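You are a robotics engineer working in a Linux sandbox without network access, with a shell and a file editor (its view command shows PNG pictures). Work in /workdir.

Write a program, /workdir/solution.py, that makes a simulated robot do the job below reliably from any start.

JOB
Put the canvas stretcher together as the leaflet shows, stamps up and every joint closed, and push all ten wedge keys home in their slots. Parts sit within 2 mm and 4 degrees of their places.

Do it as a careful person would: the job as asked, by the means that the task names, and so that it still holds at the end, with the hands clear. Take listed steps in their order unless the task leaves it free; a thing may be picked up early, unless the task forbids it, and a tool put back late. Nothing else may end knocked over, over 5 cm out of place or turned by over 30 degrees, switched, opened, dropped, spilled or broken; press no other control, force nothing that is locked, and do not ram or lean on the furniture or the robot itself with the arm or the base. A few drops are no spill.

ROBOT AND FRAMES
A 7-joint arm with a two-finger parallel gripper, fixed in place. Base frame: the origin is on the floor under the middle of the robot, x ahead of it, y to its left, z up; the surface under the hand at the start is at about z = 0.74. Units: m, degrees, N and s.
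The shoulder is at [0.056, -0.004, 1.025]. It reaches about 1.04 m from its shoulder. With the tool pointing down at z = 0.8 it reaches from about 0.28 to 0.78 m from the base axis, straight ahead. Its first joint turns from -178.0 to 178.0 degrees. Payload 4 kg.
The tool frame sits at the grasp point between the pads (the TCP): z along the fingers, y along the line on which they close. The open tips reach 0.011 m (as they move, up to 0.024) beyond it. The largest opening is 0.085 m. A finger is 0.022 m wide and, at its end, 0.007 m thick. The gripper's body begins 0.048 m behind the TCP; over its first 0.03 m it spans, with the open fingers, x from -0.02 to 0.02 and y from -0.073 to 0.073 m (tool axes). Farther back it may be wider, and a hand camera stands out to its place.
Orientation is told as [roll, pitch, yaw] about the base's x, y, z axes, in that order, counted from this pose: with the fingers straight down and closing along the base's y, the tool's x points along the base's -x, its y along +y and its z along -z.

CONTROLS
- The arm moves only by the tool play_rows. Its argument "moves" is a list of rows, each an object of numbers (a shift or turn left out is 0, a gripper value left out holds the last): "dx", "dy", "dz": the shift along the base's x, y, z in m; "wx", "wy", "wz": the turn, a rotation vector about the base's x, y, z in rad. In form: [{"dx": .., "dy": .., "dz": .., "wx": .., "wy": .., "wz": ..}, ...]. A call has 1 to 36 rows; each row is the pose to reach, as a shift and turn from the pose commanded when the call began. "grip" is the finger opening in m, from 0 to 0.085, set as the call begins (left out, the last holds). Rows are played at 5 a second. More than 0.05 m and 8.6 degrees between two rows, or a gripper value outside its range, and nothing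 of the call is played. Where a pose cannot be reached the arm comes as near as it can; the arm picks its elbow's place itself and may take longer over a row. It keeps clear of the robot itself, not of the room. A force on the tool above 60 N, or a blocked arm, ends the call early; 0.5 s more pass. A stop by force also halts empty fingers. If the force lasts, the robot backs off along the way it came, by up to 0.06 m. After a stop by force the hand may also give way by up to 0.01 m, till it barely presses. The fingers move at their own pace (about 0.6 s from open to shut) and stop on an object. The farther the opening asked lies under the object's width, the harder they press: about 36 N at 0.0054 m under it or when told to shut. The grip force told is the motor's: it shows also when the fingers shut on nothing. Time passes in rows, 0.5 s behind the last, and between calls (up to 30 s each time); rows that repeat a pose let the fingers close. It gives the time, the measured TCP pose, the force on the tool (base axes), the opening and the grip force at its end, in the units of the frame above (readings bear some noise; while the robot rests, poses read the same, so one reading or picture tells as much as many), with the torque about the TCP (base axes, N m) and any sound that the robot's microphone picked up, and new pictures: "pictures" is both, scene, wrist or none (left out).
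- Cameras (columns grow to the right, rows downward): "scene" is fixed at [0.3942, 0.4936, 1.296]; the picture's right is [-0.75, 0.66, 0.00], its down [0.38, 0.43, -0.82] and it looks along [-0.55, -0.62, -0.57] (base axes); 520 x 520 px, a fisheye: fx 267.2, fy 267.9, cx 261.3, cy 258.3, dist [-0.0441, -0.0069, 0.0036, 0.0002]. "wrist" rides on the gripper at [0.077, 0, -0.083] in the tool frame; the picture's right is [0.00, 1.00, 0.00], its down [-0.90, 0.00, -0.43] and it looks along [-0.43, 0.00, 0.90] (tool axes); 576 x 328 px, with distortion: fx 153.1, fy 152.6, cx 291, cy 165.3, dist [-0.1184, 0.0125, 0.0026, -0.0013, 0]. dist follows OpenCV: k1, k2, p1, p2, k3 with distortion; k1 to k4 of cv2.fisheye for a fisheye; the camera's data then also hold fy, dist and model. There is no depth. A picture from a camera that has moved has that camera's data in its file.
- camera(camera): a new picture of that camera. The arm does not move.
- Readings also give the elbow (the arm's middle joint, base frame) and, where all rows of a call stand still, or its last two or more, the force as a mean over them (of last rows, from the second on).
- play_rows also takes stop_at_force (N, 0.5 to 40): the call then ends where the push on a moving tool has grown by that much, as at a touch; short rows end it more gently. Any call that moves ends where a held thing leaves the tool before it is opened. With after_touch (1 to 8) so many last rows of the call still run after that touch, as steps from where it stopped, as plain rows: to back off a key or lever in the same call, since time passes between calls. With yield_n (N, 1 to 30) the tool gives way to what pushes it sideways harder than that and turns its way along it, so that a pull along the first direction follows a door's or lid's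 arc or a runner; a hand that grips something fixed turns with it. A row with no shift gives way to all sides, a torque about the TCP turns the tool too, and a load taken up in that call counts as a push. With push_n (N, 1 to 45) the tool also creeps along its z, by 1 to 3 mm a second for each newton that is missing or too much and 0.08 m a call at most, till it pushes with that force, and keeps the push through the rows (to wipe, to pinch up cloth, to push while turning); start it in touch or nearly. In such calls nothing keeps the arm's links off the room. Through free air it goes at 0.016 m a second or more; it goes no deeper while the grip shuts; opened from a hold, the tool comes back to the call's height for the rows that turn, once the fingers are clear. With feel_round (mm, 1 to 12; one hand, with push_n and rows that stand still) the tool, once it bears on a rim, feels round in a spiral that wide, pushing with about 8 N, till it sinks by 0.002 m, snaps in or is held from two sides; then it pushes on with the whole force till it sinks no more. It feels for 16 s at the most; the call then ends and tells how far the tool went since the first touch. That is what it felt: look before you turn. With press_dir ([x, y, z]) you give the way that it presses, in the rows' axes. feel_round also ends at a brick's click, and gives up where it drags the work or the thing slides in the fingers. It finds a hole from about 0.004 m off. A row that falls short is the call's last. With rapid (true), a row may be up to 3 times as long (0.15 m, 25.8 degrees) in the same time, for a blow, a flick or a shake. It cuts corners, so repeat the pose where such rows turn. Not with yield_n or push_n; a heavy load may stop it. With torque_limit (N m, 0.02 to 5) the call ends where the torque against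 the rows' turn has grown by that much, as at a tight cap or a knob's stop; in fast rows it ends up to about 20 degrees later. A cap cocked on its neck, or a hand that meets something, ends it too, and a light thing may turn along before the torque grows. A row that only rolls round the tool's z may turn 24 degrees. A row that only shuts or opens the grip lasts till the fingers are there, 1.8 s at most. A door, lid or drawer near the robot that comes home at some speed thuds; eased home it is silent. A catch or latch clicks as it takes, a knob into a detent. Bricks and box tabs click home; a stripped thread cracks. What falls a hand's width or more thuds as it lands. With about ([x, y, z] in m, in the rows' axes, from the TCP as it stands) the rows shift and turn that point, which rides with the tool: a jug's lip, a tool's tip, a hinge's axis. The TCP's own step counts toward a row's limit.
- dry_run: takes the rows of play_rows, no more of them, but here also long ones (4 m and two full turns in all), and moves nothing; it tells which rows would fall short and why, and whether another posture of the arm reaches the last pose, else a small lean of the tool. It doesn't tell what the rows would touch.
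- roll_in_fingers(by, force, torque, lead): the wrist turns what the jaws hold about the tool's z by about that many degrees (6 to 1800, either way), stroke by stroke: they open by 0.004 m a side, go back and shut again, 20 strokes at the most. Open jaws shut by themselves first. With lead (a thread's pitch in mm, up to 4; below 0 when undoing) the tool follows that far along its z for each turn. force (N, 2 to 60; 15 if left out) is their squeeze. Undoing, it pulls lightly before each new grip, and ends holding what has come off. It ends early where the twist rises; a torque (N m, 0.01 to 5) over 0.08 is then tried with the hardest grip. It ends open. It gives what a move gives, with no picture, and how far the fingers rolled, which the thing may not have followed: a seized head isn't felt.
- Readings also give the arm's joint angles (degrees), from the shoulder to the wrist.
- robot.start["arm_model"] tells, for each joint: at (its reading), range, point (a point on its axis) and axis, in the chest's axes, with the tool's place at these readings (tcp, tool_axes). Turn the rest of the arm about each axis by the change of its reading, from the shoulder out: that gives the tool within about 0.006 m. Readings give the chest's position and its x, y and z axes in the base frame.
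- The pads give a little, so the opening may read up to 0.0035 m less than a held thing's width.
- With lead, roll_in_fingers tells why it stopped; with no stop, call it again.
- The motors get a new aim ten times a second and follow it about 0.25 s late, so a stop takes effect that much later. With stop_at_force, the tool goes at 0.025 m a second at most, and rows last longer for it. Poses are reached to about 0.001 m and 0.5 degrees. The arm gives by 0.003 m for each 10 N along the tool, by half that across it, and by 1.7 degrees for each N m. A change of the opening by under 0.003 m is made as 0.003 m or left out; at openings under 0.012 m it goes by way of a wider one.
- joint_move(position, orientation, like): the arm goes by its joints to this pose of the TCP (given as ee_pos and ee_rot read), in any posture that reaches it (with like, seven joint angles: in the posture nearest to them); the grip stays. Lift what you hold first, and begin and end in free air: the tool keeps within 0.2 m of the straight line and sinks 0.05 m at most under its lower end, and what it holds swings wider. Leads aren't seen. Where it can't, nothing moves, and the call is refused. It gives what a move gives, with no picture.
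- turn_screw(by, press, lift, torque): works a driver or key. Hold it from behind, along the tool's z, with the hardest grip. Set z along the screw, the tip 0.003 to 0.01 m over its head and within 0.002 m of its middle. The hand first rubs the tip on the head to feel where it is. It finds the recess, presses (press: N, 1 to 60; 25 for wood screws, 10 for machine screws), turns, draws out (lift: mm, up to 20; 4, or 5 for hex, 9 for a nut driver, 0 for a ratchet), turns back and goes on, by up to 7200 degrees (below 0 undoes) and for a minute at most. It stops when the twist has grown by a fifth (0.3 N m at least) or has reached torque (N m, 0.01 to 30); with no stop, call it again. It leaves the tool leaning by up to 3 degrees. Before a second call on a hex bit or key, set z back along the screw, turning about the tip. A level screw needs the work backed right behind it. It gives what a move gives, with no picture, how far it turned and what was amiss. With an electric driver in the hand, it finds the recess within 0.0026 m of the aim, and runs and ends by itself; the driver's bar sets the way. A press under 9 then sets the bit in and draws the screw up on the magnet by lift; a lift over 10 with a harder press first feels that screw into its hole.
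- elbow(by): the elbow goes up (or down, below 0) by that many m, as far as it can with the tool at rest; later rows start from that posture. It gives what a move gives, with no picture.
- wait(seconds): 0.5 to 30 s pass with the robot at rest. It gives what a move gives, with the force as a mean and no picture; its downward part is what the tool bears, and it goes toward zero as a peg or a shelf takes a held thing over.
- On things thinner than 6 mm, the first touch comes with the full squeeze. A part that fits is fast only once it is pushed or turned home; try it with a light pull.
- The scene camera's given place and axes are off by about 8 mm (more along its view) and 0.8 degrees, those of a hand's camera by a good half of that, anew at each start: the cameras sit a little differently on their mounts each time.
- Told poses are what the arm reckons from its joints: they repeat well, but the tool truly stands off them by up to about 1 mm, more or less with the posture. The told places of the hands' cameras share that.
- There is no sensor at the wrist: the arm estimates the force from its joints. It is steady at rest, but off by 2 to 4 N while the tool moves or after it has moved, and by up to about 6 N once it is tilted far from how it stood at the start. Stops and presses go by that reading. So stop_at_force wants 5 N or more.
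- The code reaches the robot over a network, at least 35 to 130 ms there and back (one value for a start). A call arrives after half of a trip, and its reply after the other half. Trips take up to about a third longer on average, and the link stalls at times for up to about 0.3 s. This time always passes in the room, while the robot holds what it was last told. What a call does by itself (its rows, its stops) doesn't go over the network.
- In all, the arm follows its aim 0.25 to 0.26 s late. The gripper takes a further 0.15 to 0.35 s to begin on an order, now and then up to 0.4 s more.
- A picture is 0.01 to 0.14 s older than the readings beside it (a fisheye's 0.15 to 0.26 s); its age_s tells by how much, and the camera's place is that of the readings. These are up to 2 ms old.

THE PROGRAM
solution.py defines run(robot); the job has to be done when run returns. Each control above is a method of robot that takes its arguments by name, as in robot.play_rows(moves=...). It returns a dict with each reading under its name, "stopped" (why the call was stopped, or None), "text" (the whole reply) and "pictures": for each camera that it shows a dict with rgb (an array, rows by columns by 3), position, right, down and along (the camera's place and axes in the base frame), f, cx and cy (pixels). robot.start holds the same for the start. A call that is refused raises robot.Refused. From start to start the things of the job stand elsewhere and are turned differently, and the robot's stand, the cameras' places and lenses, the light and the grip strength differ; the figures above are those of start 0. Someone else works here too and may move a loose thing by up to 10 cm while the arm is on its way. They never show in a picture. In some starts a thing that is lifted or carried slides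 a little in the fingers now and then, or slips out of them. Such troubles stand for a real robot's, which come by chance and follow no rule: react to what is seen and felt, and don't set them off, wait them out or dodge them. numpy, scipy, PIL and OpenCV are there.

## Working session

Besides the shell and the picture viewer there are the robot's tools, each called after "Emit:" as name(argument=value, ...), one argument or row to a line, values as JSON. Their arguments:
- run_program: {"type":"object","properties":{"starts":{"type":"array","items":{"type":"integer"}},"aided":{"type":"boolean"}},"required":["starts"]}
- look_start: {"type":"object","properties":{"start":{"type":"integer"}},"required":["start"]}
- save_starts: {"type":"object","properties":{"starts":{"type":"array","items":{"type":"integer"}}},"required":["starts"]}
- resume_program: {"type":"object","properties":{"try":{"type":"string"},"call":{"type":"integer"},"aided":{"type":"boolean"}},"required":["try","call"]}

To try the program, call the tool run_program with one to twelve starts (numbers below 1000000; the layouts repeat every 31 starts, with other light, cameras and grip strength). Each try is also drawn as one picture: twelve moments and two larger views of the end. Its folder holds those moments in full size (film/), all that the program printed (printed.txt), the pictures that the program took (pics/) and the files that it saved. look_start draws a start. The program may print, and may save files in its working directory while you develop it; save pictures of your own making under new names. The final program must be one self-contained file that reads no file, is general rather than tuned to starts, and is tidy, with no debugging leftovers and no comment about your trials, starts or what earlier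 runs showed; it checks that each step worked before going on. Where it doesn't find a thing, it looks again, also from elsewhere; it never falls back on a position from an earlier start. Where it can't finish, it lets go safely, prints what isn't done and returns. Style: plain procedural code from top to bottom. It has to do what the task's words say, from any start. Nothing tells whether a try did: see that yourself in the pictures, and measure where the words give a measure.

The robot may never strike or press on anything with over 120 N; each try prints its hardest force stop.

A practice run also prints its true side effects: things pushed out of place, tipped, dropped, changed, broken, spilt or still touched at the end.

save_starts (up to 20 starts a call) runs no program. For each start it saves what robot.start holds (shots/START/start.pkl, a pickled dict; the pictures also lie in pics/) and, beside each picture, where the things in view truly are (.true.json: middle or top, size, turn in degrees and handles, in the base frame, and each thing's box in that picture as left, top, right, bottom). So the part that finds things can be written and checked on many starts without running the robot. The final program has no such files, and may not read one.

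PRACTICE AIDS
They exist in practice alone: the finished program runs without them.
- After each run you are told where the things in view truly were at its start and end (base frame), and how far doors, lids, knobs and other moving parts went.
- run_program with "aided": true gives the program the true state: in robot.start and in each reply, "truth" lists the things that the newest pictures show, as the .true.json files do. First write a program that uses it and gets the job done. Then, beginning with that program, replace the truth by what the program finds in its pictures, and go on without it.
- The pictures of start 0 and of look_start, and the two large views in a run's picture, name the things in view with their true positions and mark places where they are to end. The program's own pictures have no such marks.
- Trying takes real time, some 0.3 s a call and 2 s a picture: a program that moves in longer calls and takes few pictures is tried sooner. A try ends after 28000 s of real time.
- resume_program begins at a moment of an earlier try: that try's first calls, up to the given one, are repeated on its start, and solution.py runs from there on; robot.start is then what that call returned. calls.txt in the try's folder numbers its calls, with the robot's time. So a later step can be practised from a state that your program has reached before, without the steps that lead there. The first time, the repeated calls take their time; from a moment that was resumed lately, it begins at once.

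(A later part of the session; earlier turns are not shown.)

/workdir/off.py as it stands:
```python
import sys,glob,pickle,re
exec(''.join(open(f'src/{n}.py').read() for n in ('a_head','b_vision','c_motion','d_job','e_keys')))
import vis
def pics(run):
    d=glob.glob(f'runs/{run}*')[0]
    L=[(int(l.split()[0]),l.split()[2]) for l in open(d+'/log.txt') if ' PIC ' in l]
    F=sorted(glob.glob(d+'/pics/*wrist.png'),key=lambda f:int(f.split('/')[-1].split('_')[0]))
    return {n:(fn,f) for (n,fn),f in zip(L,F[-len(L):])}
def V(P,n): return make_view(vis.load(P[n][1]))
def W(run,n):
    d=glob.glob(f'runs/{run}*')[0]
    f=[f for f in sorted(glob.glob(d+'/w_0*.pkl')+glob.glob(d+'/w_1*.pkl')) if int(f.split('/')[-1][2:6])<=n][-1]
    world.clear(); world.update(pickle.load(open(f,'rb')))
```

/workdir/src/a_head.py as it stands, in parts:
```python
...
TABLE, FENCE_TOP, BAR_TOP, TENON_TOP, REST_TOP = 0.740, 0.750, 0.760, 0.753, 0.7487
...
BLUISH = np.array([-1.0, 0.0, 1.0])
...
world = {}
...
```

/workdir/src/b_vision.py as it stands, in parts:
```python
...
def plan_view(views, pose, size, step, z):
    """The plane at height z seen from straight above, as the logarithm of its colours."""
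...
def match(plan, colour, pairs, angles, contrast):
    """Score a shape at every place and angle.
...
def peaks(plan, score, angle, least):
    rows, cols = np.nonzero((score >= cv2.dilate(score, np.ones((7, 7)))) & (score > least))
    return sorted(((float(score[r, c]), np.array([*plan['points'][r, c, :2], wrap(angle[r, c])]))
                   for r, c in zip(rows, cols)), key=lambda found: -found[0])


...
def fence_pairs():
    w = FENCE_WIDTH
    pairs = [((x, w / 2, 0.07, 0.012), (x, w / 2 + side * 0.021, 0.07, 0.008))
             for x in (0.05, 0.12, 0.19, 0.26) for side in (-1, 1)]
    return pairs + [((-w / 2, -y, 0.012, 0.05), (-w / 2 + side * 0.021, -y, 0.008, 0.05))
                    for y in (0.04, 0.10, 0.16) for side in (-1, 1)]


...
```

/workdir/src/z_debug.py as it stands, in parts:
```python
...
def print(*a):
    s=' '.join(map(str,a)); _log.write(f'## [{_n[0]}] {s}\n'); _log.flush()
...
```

```bash
cd /workdir; python sm.py 023 | cut -c1-3800
```

```text
===== runs/023_start10
[32] camera mount [-0.0013 -0.0003 0.0043 0.0004 -0.0024 -0.0058 0.1177] 2738 0.14 | [34] fence [1.3 1.8 0.1] 0.59 | [34] fence [-0.2 -0.2 0.1] 0.6 | [34] bench [ 0.5928 0.1536 -1.5745] leaflet [-0.105 0.331 0.032] 10 keys | [45] the bar cannot be laid down there | [62] the bar cannot be laid down there | [79] the bar cannot be laid down there | [96] the bar cannot be laid down there | [113] the bar cannot be laid down there | [130] the bar cannot be laid down there | [147] the bar cannot be laid down there | [164] the bar cannot be laid down there | [170] not done: the far bar could not be laid ready; 0 of 5 bars are joined and 0 of 10 keys are in
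===== runs/023_start11
[32] camera mount [ 0.0042 0.0033 -0.0019 -0.0025 0.0073 -0.0052 0.2352] 3337 0.13 | [34] fence [ 1.8 1.7 -0. ] 0.99 | [34] fence [ 0. 0. -0.] 0.99 | [34] bench [ 0.6674 -0.3082 -2.3538] leaflet [0.027 0.459 0.072] 10 keys | [74] first long bar: 0.1 and 0.0 mm from the corner, -0.05 | [76] laying a long bar aside | [124] right bar: 0.2s | [162] left bar: -1.2s | [169] laying a cross bar aside | [216] middle bar: -1.0s | [237] tenons at 20.9, 177.0 and 332.2 mm | [261] second long bar: -1.1s | [284] frame: 0.5 | [284] key 1 | [317] key 2 | [351] key 3 | [385] key 4 | [395] stopped: stopped in row 9: the held thing left the tool | [395] the key has slipped out | [445] stopped: stopped in row 16: the held thing left the tool | [445] the key has slipped out | [448] key at [ 0.2827 -0.5055 1.6165 0.74 ] shape 0.87 edges 1.00 | [450] key at [ 0.2828 -0.5046 1.6189 0.74 ] shape 0.80 edges 1.00 | [452] key at [ 0.2827 -0.5055 1.6226 0.74 ] shape 0.88 edges 1.00 | [483] key 5 | [517] key 6 | [534] key at [ 0.4983 -0.2824 0.7728 0.74 ] shape 0.92 edges 1.00 | [588] frame: 0.5 | [606] key 7 | [623] key at [ 0.5133 -0.2932 -1.8261 0.74 ] shape 0.93 edges 1.00 | [636] stopped: stopped in row 4: the held thing left the tool | [644] swing -0.2 mm, edges 0.06 | [644] the key has slipped out | [647] key at [ 0.5031 -0.2607 0.8778 0.74 ] shape 0.94 edges 1.00 | [677] key 8 | [693] key at [ 0.5282 -0.3117 0.7793 0.74 ] shape 0.91 edges 1.00 | [724] key 9 | [740] key at [ 0.4093 -0.4028 -2.3413 0.74 ] shape 0.93 edges 1.00 | [762] 11.1 h 0.1 mm in, 1.0 aside | [788] key 10 | [813] key at [ 0.5802 -0.3113 -1.1975 0.756 ] shape 0.46 edges 0.32 | [834] key at [ 0.4168 -0.4696 -2.8317 0.756 ] shape 0.64 edges 0.25 | [834] drawing the key into the open | [840] key at [ 0.4139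 -0.4637 -3.105 0.756 ] shape 0.64 edges 0.17 | [842] key at [ 0.417 -0.4636 -0.6525 0.756 ] shape 0.72 edges 0.49 | [844] key at [ 0.4174 -0.4637 -0.4459 0.756 ] shape 0.59 edges 0.33 | [844] drawing the key into the open | [850] key at [ 0.4144 -0.4645 -3.1004 0.756 ] shape 0.55 edges 0.19 | [852] key at [ 0.4169 -0.4637 -0.6602 0.756 ] shape 0.72 edges 0.47 | [854] key at [ 0.4176 -0.4625 2.7529 0.756 ] shape 0.60 edges 0.28 | [854] drawing the key into the open | [860] key at [ 0.413 -0.4616 -3.0857 0.756 ] shape 0.60 edges 0.18 | [862] key at [ 0.4166 -0.4631 -0.6589 0.756 ] shape 0.73 edges 0.42 | [864] key at [ 0.416 -0.462 2.815 0.756] shape 0.62 edges 0.28 | [864] drawing the key into the open | [870] key at [ 0.4135 -0.4622 -3.0665 0.756 ] shape 0.58 edges 0.16 | [872] key at [ 0.4159 -0.4631 -0.6411 0.756 ] shape 0.74 edges 0.32 | [874] key at [ 0.4137 -0.4623 2.9579 0.756 ] shape 0.62 edges 0.21 | [874] drawing the key into the open | [880] key at [ 0.4127 -0.4631 -3.1028 0.756 ] shape 0.57 edges 0.15 | [882] key at [ 0.415 -0.463 -3.2777 0.756 ] shape 0.74 edges 0.33 | [884] key at [ 0.4175 -0.4612 -0.4505 0.74 ] shape 0.63 edges 0.30 | [884] drawing the key into the open | [890] key at [ 0.4135 -0.4632 3.0149 0.756 ] shape 0.52 edges 0.20 | [892] key at [ 0.4143 -0.4615 -0.6761 0.756 ] shape 0.77 edges 0.29 | [894] key at [ 0.4142 -0.4626 2.9372 0.756 ] shape 0.61 edges 0.22 | [894] drawing the key into the open | [900] key at [ 0.4124 -0.4624 -3.0985 0.756 ] shape 0.57 edges 0.17 | [902] key at [ 0.4159 -0.4622 -0.6525 0.756 ] shape 0.73 edges 0.43 | [904] key at [ 0.4145 -0.461 2.799 0.756 ] shape 0.63 edges 0.22 | [904] drawing the key into the open | [911] key at [ 0.4133 -0.4612 -3.0839 0.756 ] shape 0.54 edges 0.17 | [913] key at [ 0.4172 -0.4591 2.6059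 0.74 ] shape 0.72 edges 0.45 | [915] key at [ 0.4182 -0.4615 -0.4422 0.74 ] shape 0.57 edges 0.33 | [915] drawing the key into the open | [921] key at [ 0.4168 -0.4592 2.7594 0.74 ] shape 0.51 edges 0.27 | [923] key
===== runs/023_start2
[32] camera mount [ 0.0016 -0.0004 0.0073 -0.0055 0.007 -0.0033 0.2359] 3218 0.14 | [34] fence [ 6.6 -5.5 0.2] 0.96 | [34] fence [ 0. 0.1 -0. ] 0.96 | [34] bench [ 0.449 0.4554 -0.7833] leaflet [0.083 0.515 0.036] 10 keys | [57] first long bar: -0.2 and -0.0 mm from the corner, -0.10 | [92] left bar: -0.4s | [97] laying a long bar aside | [145] right bar: -0.3s | [157] stopped: stopped in row 1: the held thing left the tool | [157] the bar has slipped out | [193] middle bar: -0.4s | [215] tenons at 18.7, 174.4 and 330.4 mm | [239] second long bar: -0.6s | [262] frame: 0.7 | [262] key 1 | [294] key 2 | [308] in the hand: -0.2 and -1.6 mm, -3.3 off, edges 0.90 | [328] key 3 | [361] key 4 | [395] key 2.3s -0.0a 2.2 | [404] key 5 | [438] key 6 | [452] in the hand: 0.3 and 1.2 mm, 3.2 off, edges 0.88 | [462] swing 1.0 mm, edges 0.72 | [466] 4.0 h 11.0 mm in, -0.4 aside | [471] key 9.4s 0.7a 1.4 | [506] frame: 0.5 | [524] key 7 | [557] key 8 | [573] key at [ 0.4502 0.3153 -0.7882 0.74 ] shape 0.93 edges 1.00 | [605] key 9 | [621] key at [0.5429 0.1938 1.8374 0.74 ] shape 0.90 edges 1.00 | [651] key 10 | [667] key at [0.5477 0.1919 1.3646 0.74 ] shape 0.90 edges 1.00 | [697] key 2.4s 0.5a -2.1 | [729] frame: 0.5 | [761] done: the frame is closed and all ten keys are home
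===== runs/023_start6
[32] camera mount [ 0.0018 0.0023 -0.0066 -0.0072 -0.0005 -0.0019 0.1685] 3187 0.15 | [34] fence [2.1 1.1 0. ] 0.93 | [34] fence [-0.1 -0. 0. ] 0.94 | [34] bench [ 0.5263 -0.3082 -2.3524] leaflet [0.063 0.511 0.088] 10 keys | [36] laying a long bar aside | [87] first long bar: -1.0 and 0.1 mm from the corner, -0.10 | [123] right bar: 0.1s | [128] laying a cross bar aside | [175] left bar: -1.1s | [213] middle bar: -1.3s | [234] tenons at 18.6, 174.4 and 331.0 mm | [258] second long bar: -0.8s | [281] frame: 0.6 | [281] key 1 | [313] key 2 | [346] key 3 | [380] key 4 | [408] 4.3 h 9.5 mm in, -0.4 aside | [413] key 10.3s -0.5a 0.9 | [426] key 5 | [441] in the hand: -0.8 and -1.6 mm, -6.0 off, edges 1.00 | [450] key at [ 0.3566 -0.2822 0.7174 0.74 ] shape 0.94 edges 1.00 | [480] key 6 | [537] frame: 0.6 | [555] key 7 | [571] key at [ 0.3708 -0.2949 0.8341 0.74 ] shape 0.90 edges 0.99 | [602] key 8 | [618] key at [ 0.3877 -0.3086 -1.8199 0.74 ] shape 0.93 edges 1.00 | [649] key 9 | [665] key at [ 0.264 -0.4063 -0.307 0.74 ] shape 0.89 edges 1.00 | [695] key 10 | [711] key at [ 0.2633 -0.404 -0.237 0.74 ] shape 0.90 edges 1.00 | [753] key -0.6s 0.3a 3.1 | [777] done: the frame is closed and all ten keys are home
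===== runs/023_start8
[32] camera mount [ 0.0009 0.0027 0.0043 -0.0038 -0.0031 -0.0094 0.1218] 2920 0.14 | [34] fence [ 1.6 2.3 -0. ] 0.99 | [34] fence [ 0. 0. -0.] 0.99 | [34] bench [ 0.6322 -0.2017 -2.354 ] leaflet [-0.089 0.355 0.1 ] 10 keys | [73] first long bar: -1.0 and -0.0 mm from the corner, -0.06 | [113] left bar: -0.8s | [152] right bar: -0.1s | [159] laying a cross bar aside | [206] middle bar: -0.6s | [227] tenons at 18.3, 174.1 and 330.7 mm | [253] second long bar: -0.9s | [276] frame: 0.4 | [276] key 1 | [309] key 2 | [343] key 3 | [376] key 4 | [410] key 5 | [445] key 6 | [460] in the hand: -1.6 and 1.2 mm, 4.7 off, edges 0.91 | [469] key at [ 0.4637 -0.1716 -1.7585 0.74 ] shape 0.93 edges 1.00 | [523] frame: 0.7 | [541] key 7 | [576] key 8 | [588] the key has slipped out | [589] stopped: stopped in row 2: the held thing left the tool | [591] key at [ 0.4862 -0.1815 0.92 0.74 ] shape 0.91 edges 1.00 | [621] key 9 | [637] key at [ 0.372 -0.2932 -1.8319 0.74 ] shape 0.92 edges 1.00 | [668] key 10 | [684] key at [ 0.3611 -0.2786 -1.3102 0.74 ] shape 0.94 edges 1.00 | [737] frame: 0.5 | [768] done: the frame is closed and all ten keys are home
===== runs/023_start9
[32] camera mount [ 0.0002 -0.0002 -0.002 -0.006 -0.0092 -0.0061 0.0886] 3419 0.15 | [34] fence [ 4.2 -3.9 -0.1] 0.96 | [34] fence [ 0. 0.1 -0. ] 0.96 | [34] bench [ 0.6328 -0.3436 -2.3555] leaflet [0.063 0.487 0.096] 10 keys | [36] laying a long bar aside | [71] first long bar: -0.4 and -0.2 mm from the corner, -0.01 | [107] right bar: -0.2s | [149] left bar: 1.7s | [187] middle bar: -0.8s | [209] tenons at 19.0, 175.4 and 331.2 mm | [233] second long bar: -0.1s | [256] frame: 0.9 | [256] key 1 | [289] key 2 | [323] key 3 | [356] key 4 | [390] key 5 | [425] key 6 | [485] frame: 0.9 | [503] key 7 |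 [520] key at [ 0.4789 -0.331 0.7805 0.74 ] shape 0.92 edges 1.00 | [550] key -0.3s 0.3a -2.8 | [561] key 8 | [577] key at [ 0.4934 -0.3443 -1.8235 0.74 ] shape 0.95 edges 1.00 | [607] key 9 | [623] key at [ 0.3721 -0.4407 0.2481 0.74 ] shape 0.92 edges 1.00 | [653] key 10 | [669] key at [ 0.3694 -0.4411 -0.2585 0.74 ] shape 0.92 edges 1.00 | [680] in the hand: 0.5 and 0.7 mm, 3.8 off, edges 0.96 | [699] key 1.8s 0.5a -2.5 | [733] frame: 0.7 | [765] done: the frame is closed and all ten keys are home
```

```bash
cd /workdir && cat crop.py; cat > tf.py <<'E'
exec(open('off.py').read())
run=sys.argv[1]
P=pics(run); W(run,40)
ns=[n for n in P if 'search_fence' in P[n][0]]
views=[V(P,n) for n in ns]
mount=world['mount'].copy(); world['mount']=np.zeros(7)
plan = plan_view(views, (0.35, 0, 0), (1.1, 1.7), 0.004, FENCE_TOP)
score, angle = match(plan, BLUISH, fence_pairs(), np.radians(np.arange(-190, 10, 2)), 0.35)
print([(round(s,2),p.round(3)) for s,p in peaks(plan,score,angle,0.4)][:6])
im=np.clip((np.exp(plan['log'])-6),0,255).astype(np.uint8)
im=cv2.resize(np.ascontiguousarray(im.transpose(1,0,2)[::-1,::-1]),None,fx=2,fy=2)
n=[n for n in P if 'see_fence' in P[n][0]][0]
v=V(P,n)['rgb'].astype(np.uint8)
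out=np.zeros((im.shape[0]+328,im.shape[1],3),np.uint8); out[:im.shape[0]]=im; out[im.shape[0]:,:576]=v
cv2.imwrite('v/w.png',out[...,::-1])
E
python tf.py 023_start10
```

```text
from off import *
P=pics(sys.argv[1]); ims=[]
for n in sys.argv[2:]:
    im=cv2.imread(P[int(n)][1])[20:190,206:376]; im=cv2.resize(im,None,fx=2.6,fy=2.6,interpolation=cv2.INTER_CUBIC); cv2.putText(im,n,(5,20),0,0.7,(0,255,255),2); ims.append(im)
while len(ims)%3: ims.append(ims[0]*0)
cv2.imwrite('v/w.png',np.vstack([np.hstack(ims[i:i+3]) for i in range(0,len(ims),3)]))
[(0.51, array([ 0.594,  0.156, -1.571])), (0.48, array([ 0.542,  0.156, -1.571]))]
```

View /workdir/v/w.png

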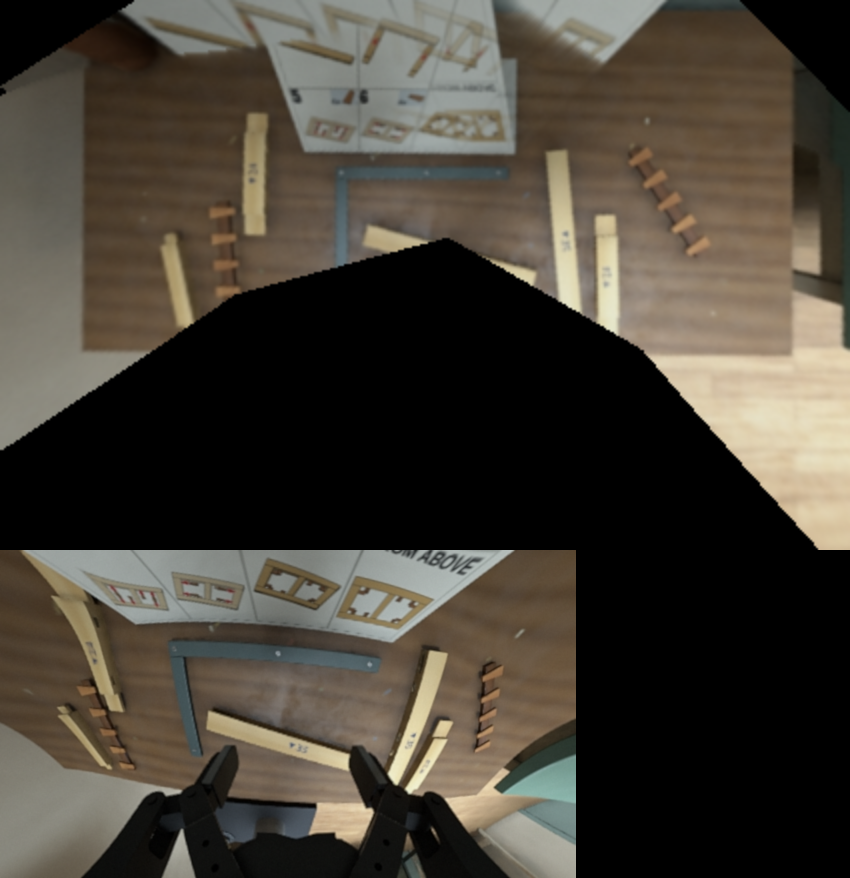

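```bash
cd /workdir && sed -n '/\[788\] key 10/,/^842 /p' runs/023_start11/log.txt | grep -v '^   T' | cut -c1-230; cat tr.py | head -20
```

```text
## [788] key 10
789 1106.5 shift<rise<look_at<see_key d=[0.0, 0.0, 2.9] [0.455, -0.4153, 0.8152] [0.0, -0.3, 49.2] F[-1.2, -0.7, -1.9] op0.0257 [-31, 50, 28, 77, -25, 59, -66]  
790 1111.0 travel<look_at<see_key<set_key d=[-343.3, -98.9, 1.8] [0.1114, -0.514, 0.8167] [0.1, 0.0, 155.9] F[-0.7, -1.4, -0.9] op0.0257 [-85, 42, -1, 89, 1, 47, 59]  
791 PIC picture<look_at<see_key<set_key<g
792 1112.6 travel<look_at<see_key<set_key d=[0.3, -0.2, 140.3] [0.1131, -0.5143, 0.9572] [0.2, 0.0, 155.8] F[-0.6, -0.1, -0.2] op0.0257 [-84, 32, 0, 79, 0, 68, 59]  
793 PIC picture<look_at<see_key<set_key<g
794 1116.8 straighten<high_view<survey<set_key<g d=[0, 0, 0] [-0.024, -0.309, 1.0699] [-0.2, 0.2, 75.0] F[-0.1, -2.6, -0.7] op0.0257 [-105, 1, 0, 100, 0, 77, 0]  
795 PIC picture<high_view<survey<set_key<g
796 1119.3 straighten<high_view<survey<set_key<g d=[0, 0, 0] [0.1942, -0.2898, 1.07] [0.0, -0.2, 115.2] F[-0.8, -0.7, -1.2] op0.0257 [-81, 2, -16, 99, 0, 78, 0]  
797 PIC picture<high_view<survey<set_key<g
798 1122.1 straighten<high_view<survey<set_key<g d=[0, 0, 0] [0.3489, -0.1341, 1.0695] [0.1, 0.1, 154.9] F[-0.1, -0.1, -1.8] op0.0257 [-43, 2, -18, 100, 0, 77, 0]  
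799 PIC picture<high_view<survey<set_key<g
800 1124.8 straighten<high_view<survey<set_key<g d=[0, 0, 0] [0.3671, 0.0838, 1.0692] [0.0, 0.1, -165.0] F[-0.5, 0.0, -1.5] op0.0257 [-4, 2, -20, 100, 0, 77, 0]  
801 PIC picture<high_view<survey<set_key<g
802 1126.7 straighten<high_view<survey<set_key<g d=[0, 0, 0] [0.5862, 0.0475, 1.07] [-0.1, 18.6, -174.8] F[-1.4, -0.9, -2.7] op0.0257 [-5, 17, -14, 84, 5, 59, -4]  
803 PIC picture<high_view<survey<set_key<g
804 1129.0 straighten<high_view<survey<set_key<g d=[0, 0, 0] [0.5257, -0.2481, 1.0694] [0.1, 19.1, 152.3] F[-0.6, -0.4, -1.2] op0.0257 [-37, 17, -12, 85, 5, 58, -3]  
805 PIC picture<high_view<survey<set_key<g
806 1131.9 straighten<high_view<survey<set_key<g d=[0, 0, 0] [0.3081, -0.4673, 1.0694] [0.1, 18.9, 118.3] F[-0.9, -1.3, -0.6] op0.0257 [-51, 16, 15, 85, -6, 59, 5]  
807 PIC picture<high_view<survey<set_key<g
808 1134.3 straighten<high_view<survey<set_key<g d=[0, 0, 0] [0.0133, -0.5275, 1.07] [-0.2, 19.0, 85.3] F[-1.3, -0.7, 0.1] op0.0257 [-87, 16, 11, 85, -5, 59, 4]  
809 PIC picture<high_view<survey<set_key<g
810 1144.7 travel<look_at<see_key<set_key d=[483.6, 381.8, -253.0] [0.4973, -0.1459, 0.817] [0.3, -0.2, 90.4] F[-1.1, -1.6, -2.0] op0.0257 [-22, 37, -5, 101, 5, 42, -75]  
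811 PIC picture<look_at<see_key<set_key<g
812 1146.5 travel<look_at<see_key<set_key d=[-0.4, 0.2, 140.0] [0.4964, -0.1458, 0.9575] [0.0, 0.1, 90.9] F[0.8, -0.4, -0.6] op0.0257 [-22, 25, -5, 91, 2, 63, -73]  
813 PIC picture<look_at<see_key<set_key<g
## [813]   key at [ 0.5802 -0.3113 -1.1975  0.756 ] shape 0.46 edges 0.32
814 1149.5 travel<look_at<see_key<set_key d=[48.7, -97.0, -140.5] [0.5449, -0.2423, 0.8174] [0.0, -0.1, 117.2] F[-0.2, -0.7, -1.0] op0.0257 [-33, 45, -10, 83, 9, 51, -43]  
815 PIC picture<look_at<see_key<set_key<g
816 1151.6 shift<rise<survey<set_key d=[0.0, 0.0, 82.6] [0.5449, -0.2439, 0.8984] [0.0, -0.1, 117.2] F[-0.1, -0.4, -0.5] op0.0257 [-34, 39, -12, 78, 9, 63, -42]  
817 1155.7 straighten<high_view<survey<set_key<g d=[0, 0, 0] [-0.0239, -0.3089, 1.0693] [0.0, 0.2, 75.2] F[0.5, -0.8, -1.0] op0.0257 [-106, 1, 0, 100, 0, 77, 0]  
818 PIC picture<high_view<survey<set_key<g
819 1158.2 straighten<high_view<survey<set_key<g d=[0, 0, 0] [0.1943, -0.29, 1.0698] [0.1, -0.3, 115.0] F[-2.2, -1.9, -0.7] op0.0257 [-82, 2, -17, 99, 0, 78, 0]  
820 PIC picture<high_view<survey<set_key<g
821 1161.1 straighten<high_view<survey<set_key<g d=[0, 0, 0] [0.3484, -0.1346, 1.0691] [0.0, 0.0, 155.0] F[0.4, -0.9, -0.3] op0.0257 [-44, 2, -19, 100, 0, 77, 0]  
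822 PIC picture<high_view<survey<set_key<g
823 1164.0 straighten<high_view<survey<set_key<g d=[0, 0, 0] [0.3669, 0.0834, 1.0699] [0.1, 0.1, -164.6] F[-1.5, -0.9, -0.1] op0.0257 [-5, 2, -21, 100, 0, 77, 0]  
824 PIC picture<high_view<survey<set_key<g
825 1166.6 straighten<high_view<survey<set_key<g d=[0, 0, 0] [0.5853, 0.0472, 1.0704] [-0.2, 18.9, -175.0] F[-0.5, -0.9, -2.6] op0.0257 [-6, 17, -15, 85, 6, 59, -4]  
826 PIC picture<high_view<survey<set_key<g
827 1169.6 straighten<high_view<survey<set_key<g d=[0, 0, 0] [0.5273, -0.2475, 1.0701] [0.0, 19.1, 152.5] F[-0.3, -1.5, -1.7] op0.0257 [-36, 17, -11, 85, 4, 59, -2]  
828 PIC picture<high_view<survey<set_key<g
829 1171.6 straighten<high_view<survey<set_key<g d=[0, 0, 0] [0.3074, -0.467, 1.0705] [-0.1, 18.8, 118.1] F[-0.5, -0.1, -1.3] op0.0257 [-50, 16, 15, 85, -6, 59, 5]  
830 PIC picture<high_view<survey<set_key<g
831 1174.1 straighten<high_view<survey<set_key<g d=[0, 0, 0] [0.0125, -0.5277, 1.0703] [-0.2, 18.9, 85.2] F[-0.6, -1.9, -1.0] op0.0257 [-87, 16, 11, 85, -5, 59, 4]  
832 PIC picture<high_view<survey<set_key<g
833 1184.0 travel<look_at<see_key<set_key d=[391.0, 133.0, -253.3] [0.4035, -0.3951, 0.8168] [0.0, 0.0, 100.5] F[0.0, -0.6, -0.7] op0.0257 [-48, 42, 1, 88, -1, 49, -29]  
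834 PIC picture<look_at<see_key<set_key<g
## [834]   key at [ 0.4168 -0.4696 -2.8317  0.756 ] shape 0.64 edges 0.25
## [834]   drawing the key into the open
835 1188.0 travel<drag_key<set_key<g d=[4.7, -77.3, -9.0] [0.4082, -0.4726, 0.8075] [0.0, 0.0, -162.0] F[-1.4, -0.1, -0.3] op0.0 [-65, 53, -23, 72, 21, 58, 57]  
836 1190.1 shift<feel<drag_key<set_key d=[-0.0, -0.0, -52.0] [0.4085, -0.4724, 0.7794] [0.1, -0.1, -162.1] F[0.7, -0.6, 0.5] op0.0 [-64, 55, -22, 73, 22, 55, 56] stopped in row 5: the force on the tool changed by as much a 
837 1192.5 shift<drag_key<set_key<g d=[-11.6, 43.5, 0.0] [0.3966, -0.4292, 0.7723] [0.1, -0.1, -162.0] F[-0.2, -0.9, -1.0] op0.0 [-64, 51, -21, 84, 22, 48, 52]  
838 1193.7 shift<rise<drag_key<set_key d=[0.0, 0.0, 42.7] [0.3972, -0.4288, 0.8157] [0.1, 0.0, -162.1] F[-0.3, 0.0, -0.8] op0.0 [-64, 47, -22, 82, 21, 53, 54]  
839 1196.6 travel<look_at<see_key<set_key d=[-22.7, 73.2, 1.3] [0.374, -0.3563, 0.8165] [0.0, 0.2, 113.6] F[0.3, -1.3, -1.1] op0.0 [-48, 38, 0, 99, 0, 42, -17]  
840 PIC picture<look_at<see_key<set_key<g
## [840]   key at [ 0.4139 -0.4637 -3.105   0.756 ] shape 0.64 edges 0.17
841 1199.0 travel<look_at<see_key<set_key d=[29.4, -31.1, 140.5] [0.4039, -0.3863, 0.9566] [0.1, 0.0, 97.8] F[-0.9, -0.6, -0.9] op0.0 [-45, 32, 4, 79, -2, 68, -31]  
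842 PIC picture<look_at<see_key<set_key<g
import sys,re,glob,numpy as np
d=glob.glob(f'runs/{sys.argv[1]}*')[0]
for arg in sys.argv[2:]:
    k,x,y,r=arg.split(','); x,y,r=float(x),float(y),float(r)
    last=None;out=[]
    for l in open(d+'/log.txt'):
        m=re.match(r'(\d+) (\d+\.\d)? ?(\S*)',l)
        if m and m.group(2): n=m.group(1);t=m.group(2);fn=m.group(3).replace('shift<','').replace('move<','').split('<')[0]
        if l.startswith('   T'):
            for kk,p,rest in re.findall(r'([a-z])\[([^\]]*)\](\S*)',l):
                p=eval(p)
                if kk==k and np.hypot(p[0]-x,p[1]-y)<r and (p,rest)!=last:
                    last=(p,rest); out.append(f'{n}:{fn}:{p[0]*1000:.0f},{p[1]*1000:.0f},{p[2]*1000-740:.0f},{rest}')
    print(arg,' '.join(out)); print()
```

```bash
cd /workdir && python - <<'E'
from off import *
P=pics('023_start11')
ims=[]
for n in (791,793,809,834):
    im=cv2.imread(P[n][1]); cv2.putText(im,str(n),(5,20),0,0.7,(0,255,255),2); ims.append(im)
im=np.vstack([np.hstack(ims[:2]),np.hstack(ims[2:])])
cv2.imwrite('v/w.png',cv2.resize(im,None,fx=1.4,fy=1.4,interpolation=cv2.INTER_CUBIC))
E
python tr.py 023_start11 w,0.18,-0.57,0.07; sed -n '/\[385\] key 4/,/^446 /p' runs/023_start11/log.txt | grep -v '^   T' | cut -c1-200 | grep -v high_view
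```

```text
w,0.18,-0.57,0.07 395:travel:183,-547,8,63/90

## [385] key 4
386 559.1 shift<rise<look_at<see_key d=[0.0, 0.0, 3.5] [0.3735, -0.4232, 0.8153] [0.0, 0.1, 140.8] F[-0.8, -1.5, -2.0] op0.0257 [-67, 46, -23, 87, 21, 51, -2]  
387 562.5 travel<look_at<see_key<set_key d=[-348.7, -182.2, 1.7] [0.0252, -0.6052, 0.8166] [0.0, 0.1, 150.8] F[-0.1, -0.8, -0.7] op0.0257 [-106, 55, -28, 66, 26, 63, 48]  
388 PIC picture<look_at<see_key<set_key<g
## [388]   key at [ 0.0915 -0.6443  0.9753  0.7487] shape 0.95 edges 1.00
389 566.5 travel<grasp_key<set_key<g d=[57.9, -51.5, -11.6] [0.0826, -0.6572, 0.8052] [-0.1, 0.1, -124.4] F[-0.6, 0.2, -1.1] op0.0316 [-102, 67, -43, 50, 41, 75, 124]  
390 568.0 shift<move<grasp_key<set_key d=[0.5, 0.5, -18.6] [0.0827, -0.6563, 0.7868] [-0.2, -0.4, -123.9] F[0.3, -0.1, -0.6] op0.0316 [-102, 67, -42, 51, 41, 72, 124]  
391 569.6 shift<feel<grasp_key<set_key d=[0.4, -0.4, -26.5] [0.0841, -0.6572, 0.7725] [-0.2, -0.3, -123.8] F[-0.4, -0.1, 0.6] op0.0316 [-102, 68, -42, 52, 41, 71, 124] stopped in row 4: the force on t
392 570.4 shift<grasp_key<set_key<g d=[0.0, 0.0, 1.5] [0.0838, -0.6567, 0.7736] [-0.2, -0.4, -123.9] F[1.2, -0.3, -0.2] op0.0316 [-102, 68, -42, 52, 41, 70, 124]  
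393 572.2 grip<grasp_key<set_key<g d=[0.0, 0.0, 0.0] [0.084, -0.6567, 0.7737] [-0.2, -0.4, -123.9] F[1.1, -0.4, -0.4] op0.0218 [-102, 68, -42, 52, 41, 71, 124]  
394 573.3 shift<grasp_key<set_key<g d=[0.0, 0.0, 23.3] [0.084, -0.6561, 0.7971] [-0.2, -0.4, -123.8] F[0.0, -1.2, -1.6] op0.0218 [-102, 67, -42, 51, 41, 73, 124]  
395 575.6 travel<carry_key<touch_down<insert_key d=[284.5, 249.8, -0.1] [0.1994, -0.5549, 0.7976] [-0.1, -0.3, -92.1] F[0.0, -2.1, -1.0] op0.0 [-99, 60, -48, 76, 46, 64, 132] stopped in row 9: the hel
## [395]   stopped: stopped in row 9: the held thing left the tool; the commanded pose is now the measured one
## [395]   the key has slipped out
396 576.4 shift<rise<key_lost<carry_key d=[0.0, 0.0, 17.4] [0.1996, -0.5549, 0.8153] [0.0, -0.2, -92.2] F[-0.2, -0.9, -2.1] op0.0 [-99, 58, -49, 75, 45, 65, 133]  
397 580.2 travel<look_at<see_key<set_key d=[-67.9, 36.6, 1.7] [0.1318, -0.5184, 0.8166] [-0.2, -0.1, 151.4] F[0.5, -1.0, 0.1] op0.0 [-95, 45, -23, 87, 21, 51, 36]  
398 PIC picture<look_at<see_key<set_key<g
399 581.9 travel<look_at<see_key<set_key d=[-0.1, 0.1, 140.4] [0.1311, -0.5182, 0.9572] [0.0, 0.0, 151.6] F[0.2, -0.4, -1.0] op0.0 [-97, 35, -27, 77, 16, 71, 41]  
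400 PIC picture<look_at<see_key<set_key<g
417 608.4 travel<look_at<see_key<set_key d=[100.5, 12.1, -253.3] [0.1139, -0.5159, 0.8162] [0.1, 0.2, 155.9] F[0.3, -0.6, -2.0] op0.0 [-86, 42, -4, 89, 3, 48, 57]  
418 PIC picture<look_at<see_key<set_key<g
419 610.0 travel<look_at<see_key<set_key d=[-0.8, 0.3, 140.8] [0.1127, -0.5154, 0.9579] [-0.2, 0.0, 155.4] F[0.3, -0.6, -1.3] op0.0 [-86, 32, -4, 78, 2, 69, 58]  
420 PIC picture<look_at<see_key<set_key<g
437 636.8 travel<look_at<see_key<set_key d=[55.8, -106.4, -252.7] [0.0694, -0.6344, 0.8166] [-0.2, 0.1, 150.4] F[0.5, -1.5, -0.7] op0.0 [-90, 56, -2, 58, 1, 65, 58]  
438 PIC picture<look_at<see_key<set_key<g
## [438]   key at [ 0.1344 -0.6737  0.97    0.7487] shape 0.94 edges 1.00
439 640.0 travel<grasp_key<set_key<g d=[56.5, -51.7, -11.6] [0.1258, -0.6863, 0.8052] [0.0, 0.0, -123.9] F[-0.3, -2.1, -1.4] op0.032 [-89, 67, -17, 37, 17, 76, 134]  
440 640.8 shift<move<grasp_key<set_key d=[0.1, 0.2, -18.6] [0.1254, -0.6869, 0.7874] [0.2, -0.2, -124.8] F[-0.4, -0.7, -0.8] op0.032 [-89, 68, -17, 39, 17, 73, 133]  
441 642.3 shift<feel<grasp_key<set_key d=[0.5, 0.8, -27.1] [0.1259, -0.6854, 0.7723] [0.1, -0.1, -124.8] F[-0.8, -1.3, 0.7] op0.032 [-89, 69, -17, 40, 17, 72, 133] stopped in row 4: the force on the t
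442 643.1 shift<grasp_key<set_key<g d=[0.0, 0.0, 1.5] [0.1261, -0.6855, 0.7735] [0.1, -0.1, -124.7] F[-0.3, -2.0, -1.1] op0.032 [-89, 69, -17, 40, 17, 72, 133]  
443 644.9 grip<grasp_key<set_key<g d=[0.0, 0.0, 0.0] [0.1261, -0.6856, 0.7736] [0.1, -0.1, -124.7] F[-0.5, -1.7, -0.9] op0.0218 [-89, 69, -17, 40, 17, 72, 133]  
444 645.9 shift<grasp_key<set_key<g d=[0.0, 0.0, 23.4] [0.1257, -0.6864, 0.7983] [0.2, -0.1, -124.7] F[0.0, -0.1, -1.9] op0.0218 [-89, 67, -17, 38, 16, 74, 133]  
445 649.4 travel<carry_key<touch_down<insert_key d=[242.8, 280.1, -1.3] [0.305, -0.479, 0.7964] [-0.2, -0.1, -65.7] F[-0.1, -0.8, -0.7] op0.0 [-79, 50, -29, 84, 29, 52, 155] stopped in row 16: the hel
## [445]   stopped: stopped in row 16: the held thing left the tool; the commanded pose is now the measured one
## [445]   the key has slipped out
446 650.2 shift<rise<key_lost<carry_key d=[0.0, 0.0, 18.6] [0.3043, -0.4784, 0.8149] [-0.2, -0.1, -65.7] F[0.4, -2.2, -1.4] op0.0 [-80, 48, -30, 84, 28, 54, 155]  
```

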